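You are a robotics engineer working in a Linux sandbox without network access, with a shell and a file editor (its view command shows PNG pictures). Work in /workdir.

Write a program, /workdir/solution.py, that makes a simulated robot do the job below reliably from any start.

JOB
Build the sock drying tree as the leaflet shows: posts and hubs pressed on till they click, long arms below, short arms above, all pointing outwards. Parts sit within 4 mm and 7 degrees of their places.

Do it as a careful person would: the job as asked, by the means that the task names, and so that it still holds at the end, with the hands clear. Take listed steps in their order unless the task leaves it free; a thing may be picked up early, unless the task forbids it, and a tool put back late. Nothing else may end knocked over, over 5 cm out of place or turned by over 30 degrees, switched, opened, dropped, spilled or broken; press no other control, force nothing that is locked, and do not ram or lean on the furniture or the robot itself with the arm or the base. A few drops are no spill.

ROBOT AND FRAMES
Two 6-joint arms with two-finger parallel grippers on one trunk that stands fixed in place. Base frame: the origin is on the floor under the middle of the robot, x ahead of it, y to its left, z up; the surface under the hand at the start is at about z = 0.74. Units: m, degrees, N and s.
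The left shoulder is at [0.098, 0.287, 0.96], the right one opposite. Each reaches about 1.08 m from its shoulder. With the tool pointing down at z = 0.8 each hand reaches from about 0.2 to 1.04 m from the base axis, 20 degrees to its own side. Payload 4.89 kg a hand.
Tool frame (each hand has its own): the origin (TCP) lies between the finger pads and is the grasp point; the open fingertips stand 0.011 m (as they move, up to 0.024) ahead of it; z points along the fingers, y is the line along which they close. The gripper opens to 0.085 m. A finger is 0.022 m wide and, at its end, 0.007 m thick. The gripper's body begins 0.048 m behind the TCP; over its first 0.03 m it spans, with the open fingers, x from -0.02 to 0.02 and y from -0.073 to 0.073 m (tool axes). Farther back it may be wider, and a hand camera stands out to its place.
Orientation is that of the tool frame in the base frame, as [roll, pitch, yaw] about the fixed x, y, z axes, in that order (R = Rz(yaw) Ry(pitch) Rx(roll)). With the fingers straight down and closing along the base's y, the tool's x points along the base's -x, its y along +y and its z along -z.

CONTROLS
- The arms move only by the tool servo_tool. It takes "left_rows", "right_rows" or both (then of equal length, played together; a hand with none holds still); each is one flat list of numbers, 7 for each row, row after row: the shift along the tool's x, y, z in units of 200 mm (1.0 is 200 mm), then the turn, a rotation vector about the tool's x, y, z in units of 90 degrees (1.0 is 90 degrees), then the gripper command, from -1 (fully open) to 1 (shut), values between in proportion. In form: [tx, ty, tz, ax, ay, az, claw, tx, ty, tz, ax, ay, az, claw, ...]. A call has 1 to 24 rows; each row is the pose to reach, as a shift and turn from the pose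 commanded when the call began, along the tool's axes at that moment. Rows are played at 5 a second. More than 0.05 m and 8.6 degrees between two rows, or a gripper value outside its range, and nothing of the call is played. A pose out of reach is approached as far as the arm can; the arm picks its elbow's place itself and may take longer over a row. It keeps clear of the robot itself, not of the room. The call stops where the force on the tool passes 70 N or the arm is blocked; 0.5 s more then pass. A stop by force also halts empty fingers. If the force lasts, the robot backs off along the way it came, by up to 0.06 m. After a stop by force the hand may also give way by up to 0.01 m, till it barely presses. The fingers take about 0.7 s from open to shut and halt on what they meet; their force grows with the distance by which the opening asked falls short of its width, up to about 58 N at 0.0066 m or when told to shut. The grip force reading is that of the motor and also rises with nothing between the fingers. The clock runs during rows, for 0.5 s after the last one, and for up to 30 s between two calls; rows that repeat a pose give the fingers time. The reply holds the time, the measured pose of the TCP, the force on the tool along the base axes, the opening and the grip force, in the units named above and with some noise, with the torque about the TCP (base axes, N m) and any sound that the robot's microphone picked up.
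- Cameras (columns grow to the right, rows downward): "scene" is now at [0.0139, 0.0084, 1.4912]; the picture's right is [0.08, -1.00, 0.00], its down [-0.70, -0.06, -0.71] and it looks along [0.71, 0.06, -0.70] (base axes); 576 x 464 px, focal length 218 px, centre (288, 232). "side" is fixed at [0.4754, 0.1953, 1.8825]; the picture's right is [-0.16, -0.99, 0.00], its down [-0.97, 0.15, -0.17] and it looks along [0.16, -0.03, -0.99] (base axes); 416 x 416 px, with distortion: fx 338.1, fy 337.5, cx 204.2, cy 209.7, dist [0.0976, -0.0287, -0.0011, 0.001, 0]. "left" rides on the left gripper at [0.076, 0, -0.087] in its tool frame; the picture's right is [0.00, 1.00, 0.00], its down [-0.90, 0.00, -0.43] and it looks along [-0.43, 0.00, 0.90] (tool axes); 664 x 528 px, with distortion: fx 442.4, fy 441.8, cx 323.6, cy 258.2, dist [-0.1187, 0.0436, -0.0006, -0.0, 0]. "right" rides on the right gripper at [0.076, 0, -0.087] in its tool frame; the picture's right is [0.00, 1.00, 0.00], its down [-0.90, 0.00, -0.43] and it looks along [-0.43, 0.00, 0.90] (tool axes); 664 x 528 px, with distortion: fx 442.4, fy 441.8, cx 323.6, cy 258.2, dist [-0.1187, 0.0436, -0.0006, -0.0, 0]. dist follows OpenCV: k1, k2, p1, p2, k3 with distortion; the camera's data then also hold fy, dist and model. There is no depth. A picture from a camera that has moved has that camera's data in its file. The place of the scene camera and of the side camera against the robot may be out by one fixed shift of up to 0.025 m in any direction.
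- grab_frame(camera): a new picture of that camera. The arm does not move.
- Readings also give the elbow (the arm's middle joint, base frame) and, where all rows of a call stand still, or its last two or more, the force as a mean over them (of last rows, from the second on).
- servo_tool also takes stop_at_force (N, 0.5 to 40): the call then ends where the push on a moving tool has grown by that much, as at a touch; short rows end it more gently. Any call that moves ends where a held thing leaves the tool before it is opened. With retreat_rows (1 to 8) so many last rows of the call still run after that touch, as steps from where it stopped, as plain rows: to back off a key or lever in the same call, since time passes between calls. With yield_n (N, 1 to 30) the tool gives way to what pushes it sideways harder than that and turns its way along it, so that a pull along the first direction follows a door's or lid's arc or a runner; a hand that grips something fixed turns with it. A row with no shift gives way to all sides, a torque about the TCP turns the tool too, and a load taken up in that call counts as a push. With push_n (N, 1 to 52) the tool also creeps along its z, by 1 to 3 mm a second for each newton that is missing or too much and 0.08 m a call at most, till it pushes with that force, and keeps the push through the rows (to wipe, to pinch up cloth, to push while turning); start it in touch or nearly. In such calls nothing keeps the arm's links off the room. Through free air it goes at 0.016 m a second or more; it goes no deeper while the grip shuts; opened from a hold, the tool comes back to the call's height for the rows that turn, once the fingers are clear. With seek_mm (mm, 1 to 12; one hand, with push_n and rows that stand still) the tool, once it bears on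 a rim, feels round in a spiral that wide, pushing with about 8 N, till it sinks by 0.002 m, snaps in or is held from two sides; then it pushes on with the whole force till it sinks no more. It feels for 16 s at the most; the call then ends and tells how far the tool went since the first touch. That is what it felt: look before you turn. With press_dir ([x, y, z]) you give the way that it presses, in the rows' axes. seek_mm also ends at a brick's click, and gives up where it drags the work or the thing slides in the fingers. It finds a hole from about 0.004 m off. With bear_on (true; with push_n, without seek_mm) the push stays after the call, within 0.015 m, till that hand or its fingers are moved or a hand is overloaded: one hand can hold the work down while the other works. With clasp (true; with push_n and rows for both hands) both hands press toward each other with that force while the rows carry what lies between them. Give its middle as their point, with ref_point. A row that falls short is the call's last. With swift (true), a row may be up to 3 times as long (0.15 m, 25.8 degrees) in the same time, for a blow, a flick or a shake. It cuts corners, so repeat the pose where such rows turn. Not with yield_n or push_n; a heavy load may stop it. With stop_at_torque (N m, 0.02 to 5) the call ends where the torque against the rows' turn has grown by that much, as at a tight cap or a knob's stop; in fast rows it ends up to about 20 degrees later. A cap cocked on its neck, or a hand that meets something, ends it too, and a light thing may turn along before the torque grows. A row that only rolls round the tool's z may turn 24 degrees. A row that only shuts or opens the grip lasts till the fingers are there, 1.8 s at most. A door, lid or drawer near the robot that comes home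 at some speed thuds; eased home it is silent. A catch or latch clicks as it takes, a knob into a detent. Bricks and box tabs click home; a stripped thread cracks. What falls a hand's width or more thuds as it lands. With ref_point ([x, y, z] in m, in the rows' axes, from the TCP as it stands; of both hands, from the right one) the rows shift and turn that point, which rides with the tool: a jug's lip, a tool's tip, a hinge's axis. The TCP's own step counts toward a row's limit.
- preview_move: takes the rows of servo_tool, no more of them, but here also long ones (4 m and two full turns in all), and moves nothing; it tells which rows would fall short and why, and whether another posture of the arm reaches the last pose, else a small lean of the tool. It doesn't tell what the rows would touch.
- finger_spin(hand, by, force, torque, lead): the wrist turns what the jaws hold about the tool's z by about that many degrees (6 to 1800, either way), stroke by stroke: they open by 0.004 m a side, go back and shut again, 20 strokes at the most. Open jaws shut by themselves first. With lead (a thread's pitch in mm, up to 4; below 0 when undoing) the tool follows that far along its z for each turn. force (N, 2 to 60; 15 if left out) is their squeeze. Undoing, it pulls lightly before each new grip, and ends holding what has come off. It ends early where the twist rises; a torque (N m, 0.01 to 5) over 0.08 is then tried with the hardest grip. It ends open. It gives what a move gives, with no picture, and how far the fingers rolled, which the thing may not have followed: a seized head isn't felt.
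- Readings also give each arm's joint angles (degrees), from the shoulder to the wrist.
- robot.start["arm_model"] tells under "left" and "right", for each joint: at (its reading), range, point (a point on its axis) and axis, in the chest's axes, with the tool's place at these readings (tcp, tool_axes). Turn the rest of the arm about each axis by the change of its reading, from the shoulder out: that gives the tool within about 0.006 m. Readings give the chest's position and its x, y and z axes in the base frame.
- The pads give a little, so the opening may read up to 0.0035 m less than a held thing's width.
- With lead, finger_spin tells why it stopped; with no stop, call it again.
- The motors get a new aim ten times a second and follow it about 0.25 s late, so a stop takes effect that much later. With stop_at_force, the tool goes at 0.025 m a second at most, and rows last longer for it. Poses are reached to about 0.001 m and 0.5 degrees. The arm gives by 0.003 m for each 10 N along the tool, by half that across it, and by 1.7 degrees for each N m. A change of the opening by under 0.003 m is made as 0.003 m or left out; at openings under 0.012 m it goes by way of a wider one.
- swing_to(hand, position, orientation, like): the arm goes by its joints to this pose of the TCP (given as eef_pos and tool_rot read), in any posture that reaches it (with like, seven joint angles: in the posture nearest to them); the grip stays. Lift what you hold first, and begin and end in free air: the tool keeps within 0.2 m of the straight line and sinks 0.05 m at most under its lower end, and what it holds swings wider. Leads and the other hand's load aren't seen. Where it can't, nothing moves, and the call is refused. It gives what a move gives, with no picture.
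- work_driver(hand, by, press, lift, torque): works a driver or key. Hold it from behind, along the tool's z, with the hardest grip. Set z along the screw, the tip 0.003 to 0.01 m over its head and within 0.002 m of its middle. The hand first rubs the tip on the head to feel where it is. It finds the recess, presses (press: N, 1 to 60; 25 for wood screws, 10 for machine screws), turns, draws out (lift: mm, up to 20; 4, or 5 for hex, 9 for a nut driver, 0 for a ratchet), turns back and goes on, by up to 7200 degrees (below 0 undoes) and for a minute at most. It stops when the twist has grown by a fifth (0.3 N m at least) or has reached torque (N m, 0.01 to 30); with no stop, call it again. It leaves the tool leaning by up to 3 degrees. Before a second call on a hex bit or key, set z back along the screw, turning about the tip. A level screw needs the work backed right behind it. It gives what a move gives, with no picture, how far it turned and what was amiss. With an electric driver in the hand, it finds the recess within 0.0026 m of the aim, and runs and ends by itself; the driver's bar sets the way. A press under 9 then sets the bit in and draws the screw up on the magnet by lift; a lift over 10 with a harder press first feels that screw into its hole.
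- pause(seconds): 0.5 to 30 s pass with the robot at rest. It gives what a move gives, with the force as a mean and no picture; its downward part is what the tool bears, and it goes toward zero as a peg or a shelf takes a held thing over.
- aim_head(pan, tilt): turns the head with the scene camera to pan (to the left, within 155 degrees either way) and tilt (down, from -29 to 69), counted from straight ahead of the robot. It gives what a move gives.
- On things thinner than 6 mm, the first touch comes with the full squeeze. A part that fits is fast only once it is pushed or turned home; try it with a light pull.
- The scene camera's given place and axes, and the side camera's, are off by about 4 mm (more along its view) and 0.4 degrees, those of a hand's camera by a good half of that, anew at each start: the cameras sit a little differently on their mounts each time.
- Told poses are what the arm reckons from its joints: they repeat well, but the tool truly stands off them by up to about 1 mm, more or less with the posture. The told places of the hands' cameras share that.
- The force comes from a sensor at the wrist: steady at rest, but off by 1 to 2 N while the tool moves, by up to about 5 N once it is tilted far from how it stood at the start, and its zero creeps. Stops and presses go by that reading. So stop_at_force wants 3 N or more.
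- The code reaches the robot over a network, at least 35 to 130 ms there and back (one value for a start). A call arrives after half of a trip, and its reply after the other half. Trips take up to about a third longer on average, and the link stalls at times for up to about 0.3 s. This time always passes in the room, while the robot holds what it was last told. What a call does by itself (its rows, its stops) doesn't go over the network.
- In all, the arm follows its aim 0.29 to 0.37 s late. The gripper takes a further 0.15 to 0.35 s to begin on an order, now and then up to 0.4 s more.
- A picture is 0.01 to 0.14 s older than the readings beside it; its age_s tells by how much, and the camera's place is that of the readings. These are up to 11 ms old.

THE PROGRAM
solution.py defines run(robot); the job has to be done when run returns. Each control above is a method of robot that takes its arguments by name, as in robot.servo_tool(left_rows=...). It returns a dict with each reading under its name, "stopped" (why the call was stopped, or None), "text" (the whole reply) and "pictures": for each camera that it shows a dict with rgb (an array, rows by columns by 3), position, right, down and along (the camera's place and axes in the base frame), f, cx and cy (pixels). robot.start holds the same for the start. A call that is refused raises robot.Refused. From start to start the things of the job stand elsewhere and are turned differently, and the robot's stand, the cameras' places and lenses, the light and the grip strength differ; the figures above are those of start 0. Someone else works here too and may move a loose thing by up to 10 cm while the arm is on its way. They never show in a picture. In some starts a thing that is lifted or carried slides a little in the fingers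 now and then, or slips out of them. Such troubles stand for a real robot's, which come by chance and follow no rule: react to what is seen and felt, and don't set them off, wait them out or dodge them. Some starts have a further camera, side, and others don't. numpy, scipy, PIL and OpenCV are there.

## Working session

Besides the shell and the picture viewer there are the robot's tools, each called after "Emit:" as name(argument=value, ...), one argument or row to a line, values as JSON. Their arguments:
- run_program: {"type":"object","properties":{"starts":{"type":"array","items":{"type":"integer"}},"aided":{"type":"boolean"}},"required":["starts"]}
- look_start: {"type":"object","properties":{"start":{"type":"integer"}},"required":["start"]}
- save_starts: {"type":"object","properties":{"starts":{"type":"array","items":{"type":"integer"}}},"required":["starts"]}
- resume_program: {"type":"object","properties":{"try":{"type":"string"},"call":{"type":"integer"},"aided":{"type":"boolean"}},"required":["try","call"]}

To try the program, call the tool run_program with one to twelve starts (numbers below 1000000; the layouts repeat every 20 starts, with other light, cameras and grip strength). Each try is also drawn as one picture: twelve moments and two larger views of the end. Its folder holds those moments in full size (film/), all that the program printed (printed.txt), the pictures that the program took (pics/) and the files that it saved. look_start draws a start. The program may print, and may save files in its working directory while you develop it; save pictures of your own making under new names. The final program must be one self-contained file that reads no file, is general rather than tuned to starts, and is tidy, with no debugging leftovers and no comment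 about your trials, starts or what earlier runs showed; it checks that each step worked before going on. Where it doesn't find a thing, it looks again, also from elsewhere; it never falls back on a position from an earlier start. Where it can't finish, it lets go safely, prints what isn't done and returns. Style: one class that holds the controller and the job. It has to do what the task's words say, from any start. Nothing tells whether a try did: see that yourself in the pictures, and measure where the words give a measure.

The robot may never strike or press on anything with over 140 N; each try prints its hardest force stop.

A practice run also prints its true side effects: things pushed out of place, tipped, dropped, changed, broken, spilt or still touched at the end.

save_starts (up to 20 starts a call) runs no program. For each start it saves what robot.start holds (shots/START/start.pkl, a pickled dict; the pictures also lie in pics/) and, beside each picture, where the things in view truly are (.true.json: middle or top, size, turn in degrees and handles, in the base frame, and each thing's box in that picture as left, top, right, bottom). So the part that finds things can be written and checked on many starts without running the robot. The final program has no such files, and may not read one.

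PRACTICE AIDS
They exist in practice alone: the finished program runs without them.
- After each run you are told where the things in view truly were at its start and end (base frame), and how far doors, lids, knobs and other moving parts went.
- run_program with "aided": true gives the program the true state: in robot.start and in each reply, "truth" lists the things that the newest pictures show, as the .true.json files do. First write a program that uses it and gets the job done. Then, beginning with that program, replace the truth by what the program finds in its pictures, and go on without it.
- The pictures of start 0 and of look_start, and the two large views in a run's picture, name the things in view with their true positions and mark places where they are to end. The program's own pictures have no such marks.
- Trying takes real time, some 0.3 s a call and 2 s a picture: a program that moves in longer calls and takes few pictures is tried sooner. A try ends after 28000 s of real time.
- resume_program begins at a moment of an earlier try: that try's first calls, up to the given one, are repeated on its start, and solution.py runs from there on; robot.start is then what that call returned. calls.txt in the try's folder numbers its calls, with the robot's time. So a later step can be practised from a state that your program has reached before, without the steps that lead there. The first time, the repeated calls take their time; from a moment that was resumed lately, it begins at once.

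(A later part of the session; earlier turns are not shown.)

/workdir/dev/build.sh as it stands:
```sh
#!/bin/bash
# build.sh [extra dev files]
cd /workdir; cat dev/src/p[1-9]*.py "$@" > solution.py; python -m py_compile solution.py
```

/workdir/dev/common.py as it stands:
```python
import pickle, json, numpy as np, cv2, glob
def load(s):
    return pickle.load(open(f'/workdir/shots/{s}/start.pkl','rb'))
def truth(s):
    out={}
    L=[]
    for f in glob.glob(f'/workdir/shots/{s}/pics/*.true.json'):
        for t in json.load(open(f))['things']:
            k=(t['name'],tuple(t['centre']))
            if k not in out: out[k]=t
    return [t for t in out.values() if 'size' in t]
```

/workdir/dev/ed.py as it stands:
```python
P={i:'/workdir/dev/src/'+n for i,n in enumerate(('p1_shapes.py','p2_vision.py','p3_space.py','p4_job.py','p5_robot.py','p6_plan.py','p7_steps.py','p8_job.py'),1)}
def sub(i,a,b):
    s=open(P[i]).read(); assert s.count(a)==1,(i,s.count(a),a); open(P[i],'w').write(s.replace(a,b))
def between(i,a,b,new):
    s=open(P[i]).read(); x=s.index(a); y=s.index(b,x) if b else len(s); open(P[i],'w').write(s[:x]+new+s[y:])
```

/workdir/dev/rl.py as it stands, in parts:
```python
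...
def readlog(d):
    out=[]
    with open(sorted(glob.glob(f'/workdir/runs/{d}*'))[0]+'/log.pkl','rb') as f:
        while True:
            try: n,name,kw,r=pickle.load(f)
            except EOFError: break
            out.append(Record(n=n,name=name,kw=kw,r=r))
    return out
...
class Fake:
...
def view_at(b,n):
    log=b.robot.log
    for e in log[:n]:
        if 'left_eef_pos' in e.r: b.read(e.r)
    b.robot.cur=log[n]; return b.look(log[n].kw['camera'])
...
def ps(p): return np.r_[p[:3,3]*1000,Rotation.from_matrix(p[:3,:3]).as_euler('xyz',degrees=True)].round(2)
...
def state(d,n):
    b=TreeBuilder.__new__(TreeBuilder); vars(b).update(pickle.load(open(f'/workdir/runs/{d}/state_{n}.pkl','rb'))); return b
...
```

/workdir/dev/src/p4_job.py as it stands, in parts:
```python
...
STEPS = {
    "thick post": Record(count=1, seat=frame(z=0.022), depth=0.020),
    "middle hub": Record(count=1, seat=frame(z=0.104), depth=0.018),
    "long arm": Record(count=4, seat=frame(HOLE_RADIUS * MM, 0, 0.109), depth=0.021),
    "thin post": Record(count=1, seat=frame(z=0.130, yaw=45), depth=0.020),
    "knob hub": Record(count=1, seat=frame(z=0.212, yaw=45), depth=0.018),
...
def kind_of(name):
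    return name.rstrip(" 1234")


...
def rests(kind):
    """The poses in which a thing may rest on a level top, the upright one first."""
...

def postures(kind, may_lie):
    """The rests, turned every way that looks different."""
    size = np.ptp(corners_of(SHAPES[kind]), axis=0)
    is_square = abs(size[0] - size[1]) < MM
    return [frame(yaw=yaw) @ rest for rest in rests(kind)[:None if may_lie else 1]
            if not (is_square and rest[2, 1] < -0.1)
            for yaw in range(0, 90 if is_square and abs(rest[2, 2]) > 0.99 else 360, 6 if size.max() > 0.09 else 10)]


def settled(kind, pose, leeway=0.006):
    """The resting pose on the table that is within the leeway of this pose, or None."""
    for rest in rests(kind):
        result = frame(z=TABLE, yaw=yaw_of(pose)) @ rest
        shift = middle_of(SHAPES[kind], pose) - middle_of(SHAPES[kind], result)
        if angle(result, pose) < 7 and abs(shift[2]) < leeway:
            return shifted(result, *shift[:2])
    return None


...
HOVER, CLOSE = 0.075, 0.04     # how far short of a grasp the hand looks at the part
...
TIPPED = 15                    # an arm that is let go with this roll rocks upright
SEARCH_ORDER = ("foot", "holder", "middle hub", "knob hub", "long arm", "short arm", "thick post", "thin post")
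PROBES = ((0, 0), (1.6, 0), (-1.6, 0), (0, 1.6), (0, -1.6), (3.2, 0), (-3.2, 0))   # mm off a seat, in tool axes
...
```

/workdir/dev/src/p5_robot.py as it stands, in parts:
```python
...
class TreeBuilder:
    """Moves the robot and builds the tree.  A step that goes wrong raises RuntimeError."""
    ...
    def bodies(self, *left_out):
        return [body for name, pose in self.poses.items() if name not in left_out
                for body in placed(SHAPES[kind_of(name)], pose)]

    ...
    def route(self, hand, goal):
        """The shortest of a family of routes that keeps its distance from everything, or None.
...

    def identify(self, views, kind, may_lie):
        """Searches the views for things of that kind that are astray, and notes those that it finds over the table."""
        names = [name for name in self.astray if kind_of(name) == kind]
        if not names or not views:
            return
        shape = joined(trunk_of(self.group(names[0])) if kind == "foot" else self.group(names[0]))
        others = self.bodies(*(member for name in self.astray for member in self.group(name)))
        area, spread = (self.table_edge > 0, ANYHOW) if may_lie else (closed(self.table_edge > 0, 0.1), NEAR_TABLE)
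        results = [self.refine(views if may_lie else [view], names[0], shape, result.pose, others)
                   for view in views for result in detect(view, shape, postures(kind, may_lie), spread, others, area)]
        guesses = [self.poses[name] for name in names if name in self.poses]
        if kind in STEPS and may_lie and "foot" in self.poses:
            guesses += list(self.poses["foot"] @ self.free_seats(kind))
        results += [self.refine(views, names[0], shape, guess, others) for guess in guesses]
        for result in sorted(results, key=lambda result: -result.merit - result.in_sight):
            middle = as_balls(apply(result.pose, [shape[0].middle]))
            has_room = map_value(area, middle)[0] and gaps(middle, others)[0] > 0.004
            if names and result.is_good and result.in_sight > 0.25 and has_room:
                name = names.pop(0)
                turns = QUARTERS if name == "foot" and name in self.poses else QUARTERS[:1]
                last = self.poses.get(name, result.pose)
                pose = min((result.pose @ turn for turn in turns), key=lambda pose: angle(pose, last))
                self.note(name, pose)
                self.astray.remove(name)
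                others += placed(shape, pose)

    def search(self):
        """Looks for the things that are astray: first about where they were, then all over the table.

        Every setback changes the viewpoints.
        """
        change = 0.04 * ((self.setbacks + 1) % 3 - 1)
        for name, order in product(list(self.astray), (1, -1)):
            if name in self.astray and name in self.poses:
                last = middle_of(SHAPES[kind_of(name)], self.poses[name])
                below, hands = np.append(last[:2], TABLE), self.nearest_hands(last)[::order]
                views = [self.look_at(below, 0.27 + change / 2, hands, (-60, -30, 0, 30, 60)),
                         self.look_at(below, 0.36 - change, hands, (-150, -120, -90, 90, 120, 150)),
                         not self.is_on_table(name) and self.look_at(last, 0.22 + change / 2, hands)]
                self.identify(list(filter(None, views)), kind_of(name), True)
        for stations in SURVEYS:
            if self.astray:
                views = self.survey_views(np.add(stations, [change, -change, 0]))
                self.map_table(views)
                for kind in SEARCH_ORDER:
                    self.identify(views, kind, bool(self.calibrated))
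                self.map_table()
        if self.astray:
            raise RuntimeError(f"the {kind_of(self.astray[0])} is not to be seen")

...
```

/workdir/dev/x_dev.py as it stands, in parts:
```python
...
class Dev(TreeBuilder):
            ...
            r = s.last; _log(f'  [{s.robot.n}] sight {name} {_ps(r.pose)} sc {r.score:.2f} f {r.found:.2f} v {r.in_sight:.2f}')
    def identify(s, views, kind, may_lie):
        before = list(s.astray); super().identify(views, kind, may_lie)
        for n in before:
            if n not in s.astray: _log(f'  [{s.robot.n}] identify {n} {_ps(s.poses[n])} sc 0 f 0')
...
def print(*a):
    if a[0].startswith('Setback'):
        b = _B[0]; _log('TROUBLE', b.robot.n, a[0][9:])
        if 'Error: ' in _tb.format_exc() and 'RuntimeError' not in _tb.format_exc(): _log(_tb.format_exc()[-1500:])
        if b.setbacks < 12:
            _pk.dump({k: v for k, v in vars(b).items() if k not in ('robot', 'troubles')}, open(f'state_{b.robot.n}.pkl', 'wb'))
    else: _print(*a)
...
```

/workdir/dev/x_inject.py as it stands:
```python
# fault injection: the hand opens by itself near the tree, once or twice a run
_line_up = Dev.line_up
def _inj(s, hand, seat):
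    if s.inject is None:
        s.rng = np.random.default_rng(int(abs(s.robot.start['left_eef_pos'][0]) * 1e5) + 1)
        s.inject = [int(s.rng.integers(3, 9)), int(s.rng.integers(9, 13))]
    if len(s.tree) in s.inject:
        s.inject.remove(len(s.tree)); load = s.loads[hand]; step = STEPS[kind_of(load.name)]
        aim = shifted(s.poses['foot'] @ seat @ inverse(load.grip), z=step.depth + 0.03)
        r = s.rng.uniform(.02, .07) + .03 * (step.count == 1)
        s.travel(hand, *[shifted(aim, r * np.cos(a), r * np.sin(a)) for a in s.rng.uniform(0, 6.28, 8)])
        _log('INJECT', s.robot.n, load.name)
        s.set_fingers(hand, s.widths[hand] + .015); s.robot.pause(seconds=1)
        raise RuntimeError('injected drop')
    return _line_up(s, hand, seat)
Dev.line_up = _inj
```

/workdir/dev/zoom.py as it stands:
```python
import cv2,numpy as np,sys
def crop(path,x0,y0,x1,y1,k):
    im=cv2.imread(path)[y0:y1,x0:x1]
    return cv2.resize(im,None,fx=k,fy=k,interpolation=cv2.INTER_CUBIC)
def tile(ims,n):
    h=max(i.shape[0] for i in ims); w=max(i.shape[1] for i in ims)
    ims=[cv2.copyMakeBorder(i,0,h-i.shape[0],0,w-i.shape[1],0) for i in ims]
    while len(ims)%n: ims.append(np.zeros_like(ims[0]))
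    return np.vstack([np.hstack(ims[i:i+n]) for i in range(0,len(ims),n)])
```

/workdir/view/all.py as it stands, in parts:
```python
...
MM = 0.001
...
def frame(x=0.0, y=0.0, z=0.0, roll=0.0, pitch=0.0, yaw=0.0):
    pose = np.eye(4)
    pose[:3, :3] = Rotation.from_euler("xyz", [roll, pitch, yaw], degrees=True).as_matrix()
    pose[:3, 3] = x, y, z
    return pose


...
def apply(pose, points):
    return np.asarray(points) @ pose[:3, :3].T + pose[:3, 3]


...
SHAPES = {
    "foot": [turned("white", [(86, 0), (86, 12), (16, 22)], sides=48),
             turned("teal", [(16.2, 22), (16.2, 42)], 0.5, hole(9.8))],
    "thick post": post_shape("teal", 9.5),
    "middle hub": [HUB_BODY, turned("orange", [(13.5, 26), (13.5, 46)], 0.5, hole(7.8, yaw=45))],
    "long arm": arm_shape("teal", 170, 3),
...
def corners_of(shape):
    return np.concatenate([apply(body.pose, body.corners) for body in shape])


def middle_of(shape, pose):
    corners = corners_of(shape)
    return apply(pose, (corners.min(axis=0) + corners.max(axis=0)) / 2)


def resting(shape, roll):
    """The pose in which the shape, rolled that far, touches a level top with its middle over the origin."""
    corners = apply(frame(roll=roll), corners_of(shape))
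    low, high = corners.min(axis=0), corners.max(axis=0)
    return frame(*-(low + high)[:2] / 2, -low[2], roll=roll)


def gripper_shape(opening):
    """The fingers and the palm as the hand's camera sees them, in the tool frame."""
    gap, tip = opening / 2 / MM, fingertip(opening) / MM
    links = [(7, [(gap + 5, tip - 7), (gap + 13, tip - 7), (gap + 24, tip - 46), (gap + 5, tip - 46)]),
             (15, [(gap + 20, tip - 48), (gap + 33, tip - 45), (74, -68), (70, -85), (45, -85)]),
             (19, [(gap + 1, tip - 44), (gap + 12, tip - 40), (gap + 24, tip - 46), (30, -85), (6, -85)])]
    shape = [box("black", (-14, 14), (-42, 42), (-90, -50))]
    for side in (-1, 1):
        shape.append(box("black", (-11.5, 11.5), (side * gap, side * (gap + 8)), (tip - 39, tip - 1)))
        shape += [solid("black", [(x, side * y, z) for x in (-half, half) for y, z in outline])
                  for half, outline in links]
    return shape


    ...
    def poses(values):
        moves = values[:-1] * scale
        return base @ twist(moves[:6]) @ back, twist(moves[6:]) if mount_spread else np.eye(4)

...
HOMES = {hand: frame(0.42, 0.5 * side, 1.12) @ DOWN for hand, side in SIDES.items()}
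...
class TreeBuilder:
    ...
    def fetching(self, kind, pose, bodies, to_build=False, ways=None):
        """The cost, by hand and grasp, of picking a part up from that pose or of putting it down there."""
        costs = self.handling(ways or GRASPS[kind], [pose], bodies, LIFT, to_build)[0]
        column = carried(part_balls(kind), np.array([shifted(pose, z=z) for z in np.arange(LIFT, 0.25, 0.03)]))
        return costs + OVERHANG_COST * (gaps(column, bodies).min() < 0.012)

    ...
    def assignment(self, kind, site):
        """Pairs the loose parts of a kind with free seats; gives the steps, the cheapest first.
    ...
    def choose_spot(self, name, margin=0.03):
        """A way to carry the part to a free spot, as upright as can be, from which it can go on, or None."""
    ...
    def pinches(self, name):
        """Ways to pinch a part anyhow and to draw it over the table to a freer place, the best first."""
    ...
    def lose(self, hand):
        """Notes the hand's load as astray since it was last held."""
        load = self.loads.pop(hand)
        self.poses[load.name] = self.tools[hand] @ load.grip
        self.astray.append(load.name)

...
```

View /workdir/view/a.png

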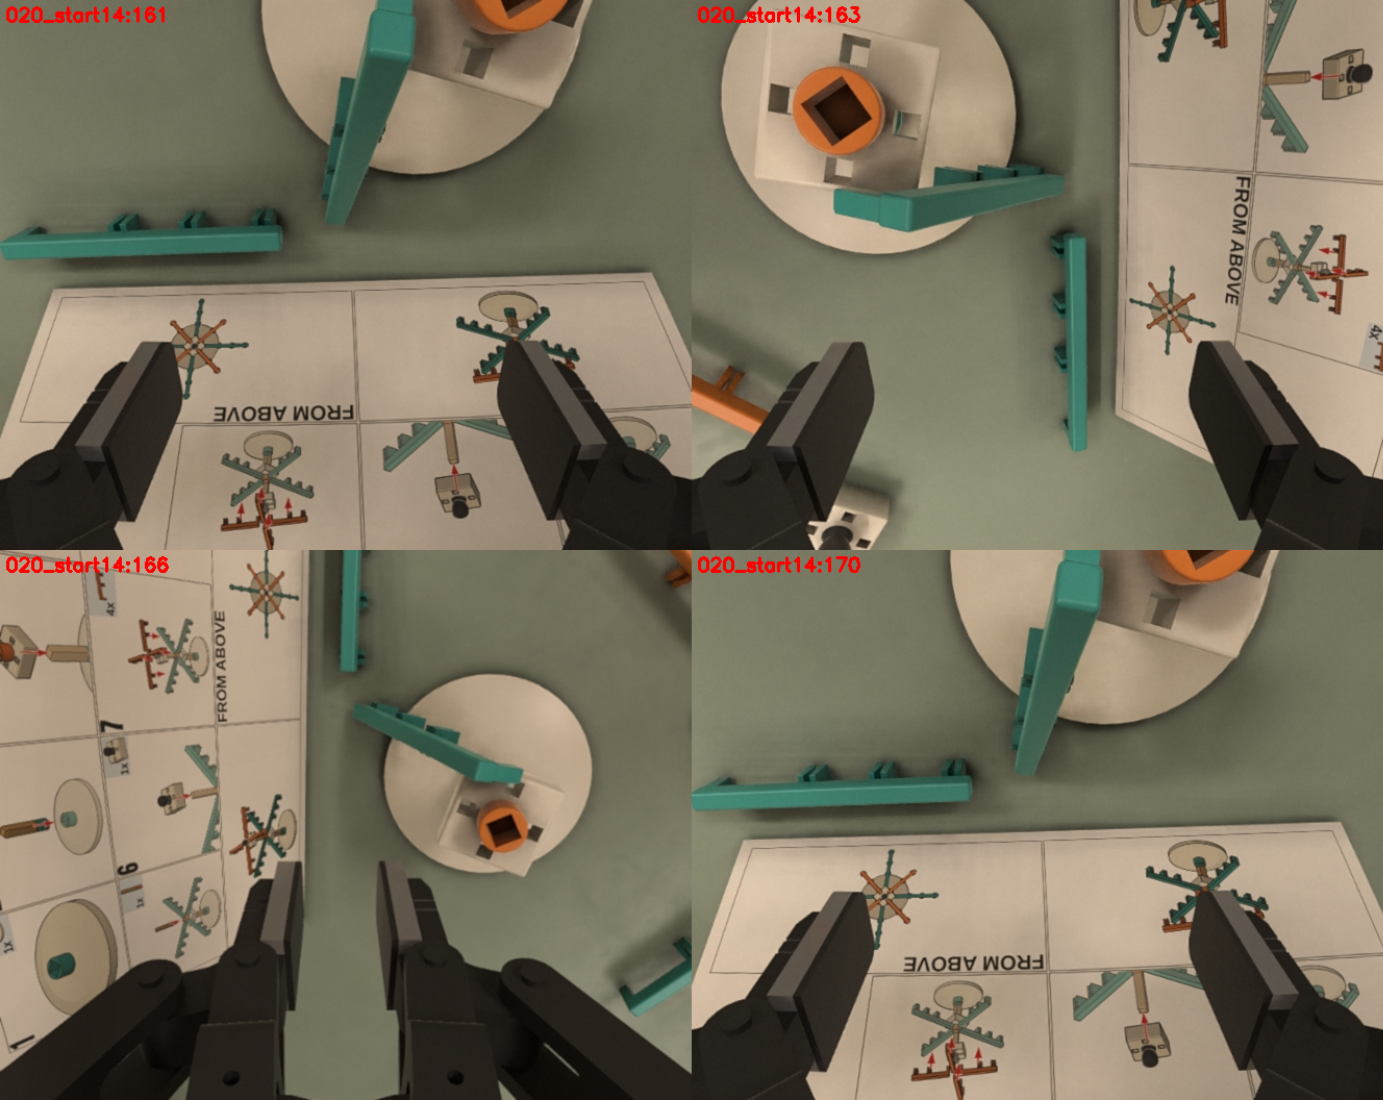

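```bash
cd /workdir/dev; cat > t44.py <<'E'
from rl import *
import rl
d='020_start14'; L=readlog(d); kind='long arm'
def resting2(shape, roll, pitch=0):
    corners = apply(frame(roll=roll,pitch=pitch), corners_of(shape))
    low, high = corners.min(axis=0), corners.max(axis=0)
    return frame(*-(low + high)[:2] / 2, -low[2], roll=roll,pitch=pitch)
P=[frame(yaw=y)@resting2(SHAPES[kind],r,p) for r in (0,90,-90,180) for p in eval(sys.argv[1]) for y in range(0,360,10)]
rl.postures=lambda k,m:P
print([t for t in L[170].r['truth'] if t['name']==kind and t['centre'][2]>.8])
for fr in ([161,163,166],[170,172,174],[177,179,181,183]):
    b=state(d,154); b.robot=Fake(L)
    for h in list(b.loads): b.lose(h)
    views=[view_at(b,k) for k in fr]; out=[]
    def refine(*a):
        r=TreeBuilder.refine(b,*a); out.append(r); return r
    b.refine=refine; t=time.time(); b.identify(views,kind,True); print(fr,b.astray,f'{time.time()-t:.0f}s')
    for r in sorted(out,key=lambda r:-r.merit)[:3]: print('   ',ps(r.pose).round(0),middle_of(SHAPES[kind],r.pose).round(3),f'sc {r.score:.2f} f {r.found:.2f} v {r.in_sight:.2f} sup {r.support:.0f}')
    if not b.astray:
        b.site=b.poses['foot']; b.knocks=0; print([(s.name,s.hand,s.grasp,round(s.cost,1)) for s in b.assignment(kind,b.site)]); w=b.choose_spot('long arm 3'); print(w and (w.hand,w.grasp,w.cost))
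E
timeout 280 python t44.py "(-50,-25,25,50)" > /tmp/a.txt 2>&1 & timeout 280 python t44.py "(-45,45)" > /tmp/b.txt 2>&1; wait; cat /tmp/a.txt /tmp/b.txt | cut -c1-250
```

```text
[{'name': 'long arm', 'centre': [0.795, 0.009, 0.817], 'size': [0.175, 0.02, 0.034], 'yaw': -10.0, 'tilt': 56, 'foot_top_z': [0.735, 0.898]}]
[161, 163, 166] [] 4s
    [735.  20. 874.  -0.  55. -10.] [0.795 0.009 0.815] sc 0.85 f 0.91 v 0.96 sup 428
    [726.  22. 880.  -0.  53. -10.] [0.788 0.011 0.824] sc 0.73 f 0.57 v 0.92 sup 262
    [826.   5. 741.  -1. -55. 170.] [0.793 0.01  0.818] sc 0.66 f 0.49 v 0.96 sup 250
[('long arm 4', 'left', np.int64(0), np.float64(0.1)), ('long arm 1', 'left', np.int64(0), np.float64(0.1)), ('long arm 2', 'right', np.int64(0), np.float64(0.1)), ('long arm 3', None, np.int64(0), np.float64(1.1))]
None
[170, 172, 174] [] 5s
    [735.  20. 874.  -0.  55. -10.] [0.795 0.01  0.815] sc 0.85 f 0.92 v 0.96 sup 437
    [726.  22. 883.   0.  54. -10.] [0.787 0.011 0.826] sc 0.70 f 0.58 v 0.92 sup 272
    [826.   5. 741.  -1. -55. 170.] [0.793 0.01  0.818] sc 0.66 f 0.52 v 0.96 sup 276
[('long arm 4', 'left', np.int64(0), np.float64(0.1)), ('long arm 1', 'left', np.int64(0), np.float64(0.1)), ('long arm 2', 'right', np.int64(0), np.float64(0.1)), ('long arm 3', None, np.int64(0), np.float64(1.1))]
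None
[177, 179, 181, 183] ['long arm 3'] 2s
    [750.  18. 897.  -1.  -1. -13.] [0.831 0.    0.915] sc 0.04 f 0.10 v 0.80 sup 10
    [759.  60. 849.  -1.  -2. -22.] [0.835 0.03  0.868] sc 0.02 f 0.11 v 0.68 sup 10
    [776.  71. 822.   3. -19.  96.] [0.77  0.144 0.865] sc 0.02 f 0.06 v 0.90 sup 26
[{'name': 'long arm', 'centre': [0.795, 0.009, 0.817], 'size': [0.175, 0.02, 0.034], 'yaw': -10.0, 'tilt': 56, 'foot_top_z': [0.735, 0.898]}]
[161, 163, 166] [] 4s
    [735.  20. 874.  -0.  55. -10.] [0.795 0.009 0.815] sc 0.85 f 0.91 v 0.96 sup 427
    [735.  20. 874.  -0.  55. -10.] [0.795 0.009 0.815] sc 0.85 f 0.91 v 0.96 sup 427
    [758.  21. 895.  -7.  -1. -16.] [0.838 0.    0.914] sc 0.14 f 0.07 v 1.00 sup 28
[('long arm 4', 'left', np.int64(0), np.float64(0.1)), ('long arm 1', 'left', np.int64(0), np.float64(0.1)), ('long arm 2', 'right', np.int64(0), np.float64(0.1)), ('long arm 3', None, np.int64(0), np.float64(1.1))]
None
[170, 172, 174] [] 4s
    [735.  20. 874.  -0.  55. -10.] [0.795 0.01  0.815] sc 0.85 f 0.91 v 0.96 sup 436
    [726.  22. 881.   0.  54. -10.] [0.788 0.011 0.824] sc 0.72 f 0.57 v 0.92 sup 248
    [827.   4. 738.  -1. -55. 170.] [0.795 0.01  0.815] sc 0.66 f 0.55 v 0.98 sup 286
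[('long arm 4', 'left', np.int64(0), np.float64(0.1)), ('long arm 1', 'left', np.int64(0), np.float64(0.1)), ('long arm 2', 'right', np.int64(0), np.float64(0.1)), ('long arm 3', None, np.int64(0), np.float64(1.1))]
None
[177, 179, 181, 183] ['long arm 3'] 2s
    [750.  18. 897.  -1.  -1. -13.] [0.831 0.    0.915] sc 0.04 f 0.10 v 0.80 sup 10
    [759.  60. 849.  -1.  -2. -22.] [0.835 0.03  0.868] sc 0.02 f 0.11 v 0.68 sup 10
    [776.  71. 822.   3. -19.  96.] [0.77  0.144 0.865] sc 0.02 f 0.06 v 0.90 sup 26
```

```bash
cd /workdir/dev; python - <<'E'
from ed import *
between(1,'def resting(shape, roll):','def gripper_shape','''def resting(shape, roll, pitch=0):
    """The pose in which the shape, turned like that, touches a level top with its middle over the origin."""
    corners = apply(frame(roll=roll, pitch=pitch), corners_of(shape))
    low, high = corners.min(axis=0), corners.max(axis=0)
    return frame(*-(low + high)[:2] / 2, -low[2], roll=roll, pitch=pitch)


''')
between(4,'def postures(kind, may_lie):','def settled','''def postures(kind, stance):
    """The poses of a thing that is "upright", "lying" or "propped" on a level top, turned every way."""
    if stance == "propped":
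        return [frame(yaw=yaw) @ resting(SHAPES[kind], roll, pitch)
                for roll, pitch, yaw in product(range(0, 360, 90), (-45, 45), range(0, 360, 10)) if kind in STEPS]
    size = np.ptp(corners_of(SHAPES[kind]), axis=0)
    is_square = abs(size[0] - size[1]) < MM
    return [frame(yaw=yaw) @ rest for rest in rests(kind)[:1 if stance == "upright" else None]
            if not (is_square and rest[2, 1] < -0.1)
            for yaw in range(0, 90 if is_square and abs(rest[2, 2]) > 0.99 else 360, 6 if size.max() > 0.09 else 10)]


''')
sub(5,'''    def identify(self, views, kind, may_lie):''','''    def identify(self, views, kind, stance):''')
sub(5,'''        names = [name for name in self.astray if kind_of(name) == kind]
        if not names or not views:''','''        names, may_lie = [name for name in self.astray if kind_of(name) == kind], stance != "upright"
        if not names or not views:''')
sub(5,"postures(kind, may_lie), spread","postures(kind, stance), spread")
sub(5,'''                self.identify(list(filter(None, views)), kind_of(name), True)
''','''                for stance in FALLEN:
                    self.identify(list(filter(None, views)), kind_of(name), stance)
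''')
sub(5,'''                for kind in SEARCH_ORDER:
                    self.identify(views, kind, bool(self.calibrated))
''','''                for stance, kind in product(FALLEN if self.calibrated else ["upright"], SEARCH_ORDER):
                    self.identify(views, kind, stance)
''')
sub(4,'''SEARCH_ORDER = (''','''FALLEN = ("lying", "propped")
SEARCH_ORDER = (''')
E
awk 'length>120{print FILENAME":"FNR": "length}' src/*; sed -i 's/def identify(s, views, kind, may_lie):/def identify(s, views, kind, stance):/; s/super().identify(views, kind, may_lie)/super().identify(views, kind, stance)/' x_dev.py
cat > t44.py <<'E'
from rl import *
d='020_start14'; L=readlog(d); kind='long arm'
b=state(d,154); b.robot=Fake(L)
for h in list(b.loads): b.lose(h)
views=[view_at(b,k) for k in [161,163,166]]
for st in FALLEN: t=time.time(); b.identify(views,kind,st); print(st,b.astray,time.time()-t)
b.aims=dict(HOMES); b.tools=dict(HOMES); name='long arm 3'
print(b.fetching(kind,b.poses[name],b.bodies(name)).round(1))
ws=b.pinches(name); print(len(ws),[(w.hand,ps(w.tool).round(0).tolist(),ps(w.end).round(0).tolist()[:3],round(w.merit,3),bool(b.route(w.hand,w.tool@frame(z=-HOVER)))) for w in ws[:4]])
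E
python t44.py
```

```text
lying ['long arm 3'] 4.341101169586182
propped [] 3.7719364166259766
[[100. 100. 100. 100. 100. 100. 100. 100. 100. 100. 100. 100. 100. 100. 100. 100. 100. 100. 100. 100. 100. 100. 100. 100. 100. 100. 100. 100. 100. 100. 100. 100. 100. 100. 100. 100. 100. 100. 100.
  100. 100. 100. 100. 100.]
 [100. 100. 100. 100. 100. 100. 100. 100. 100. 100. 100. 100. 100. 100. 100. 100. 100. 100. 100. 100. 100. 100. 100. 100. 100. 100. 100. 100. 100. 100. 100. 100. 100. 100. 100. 100. 100. 100. 100.
  100. 100. 100. 100. 100.]]
150 [('left', [759.0, 16.0, 908.0, 180.0, 0.0, 150.0], [689.0, -106.0, 912.0], np.float64(0.157), True), ('left', [789.0, 10.0, 865.0, 180.0, 0.0, 150.0], [719.0, -111.0, 869.0], np.float64(0.157), True), ('left', [804.0, 8.0, 843.0, 180.0, 0.0, 150.0], [734.0, -113.0, 847.0], np.float64(0.157), True), ('left', [819.0, 5.0, 822.0, 180.0, 0.0, 150.0], [749.0, -116.0, 826.0], np.float64(0.157), True)]
```

```bash
cd /workdir; rm -rf runs/016_* runs/019_*; dev/build.sh dev/wrap.py dev/x_dev.py dev/x_inject.py
```

```text
(no output)
```

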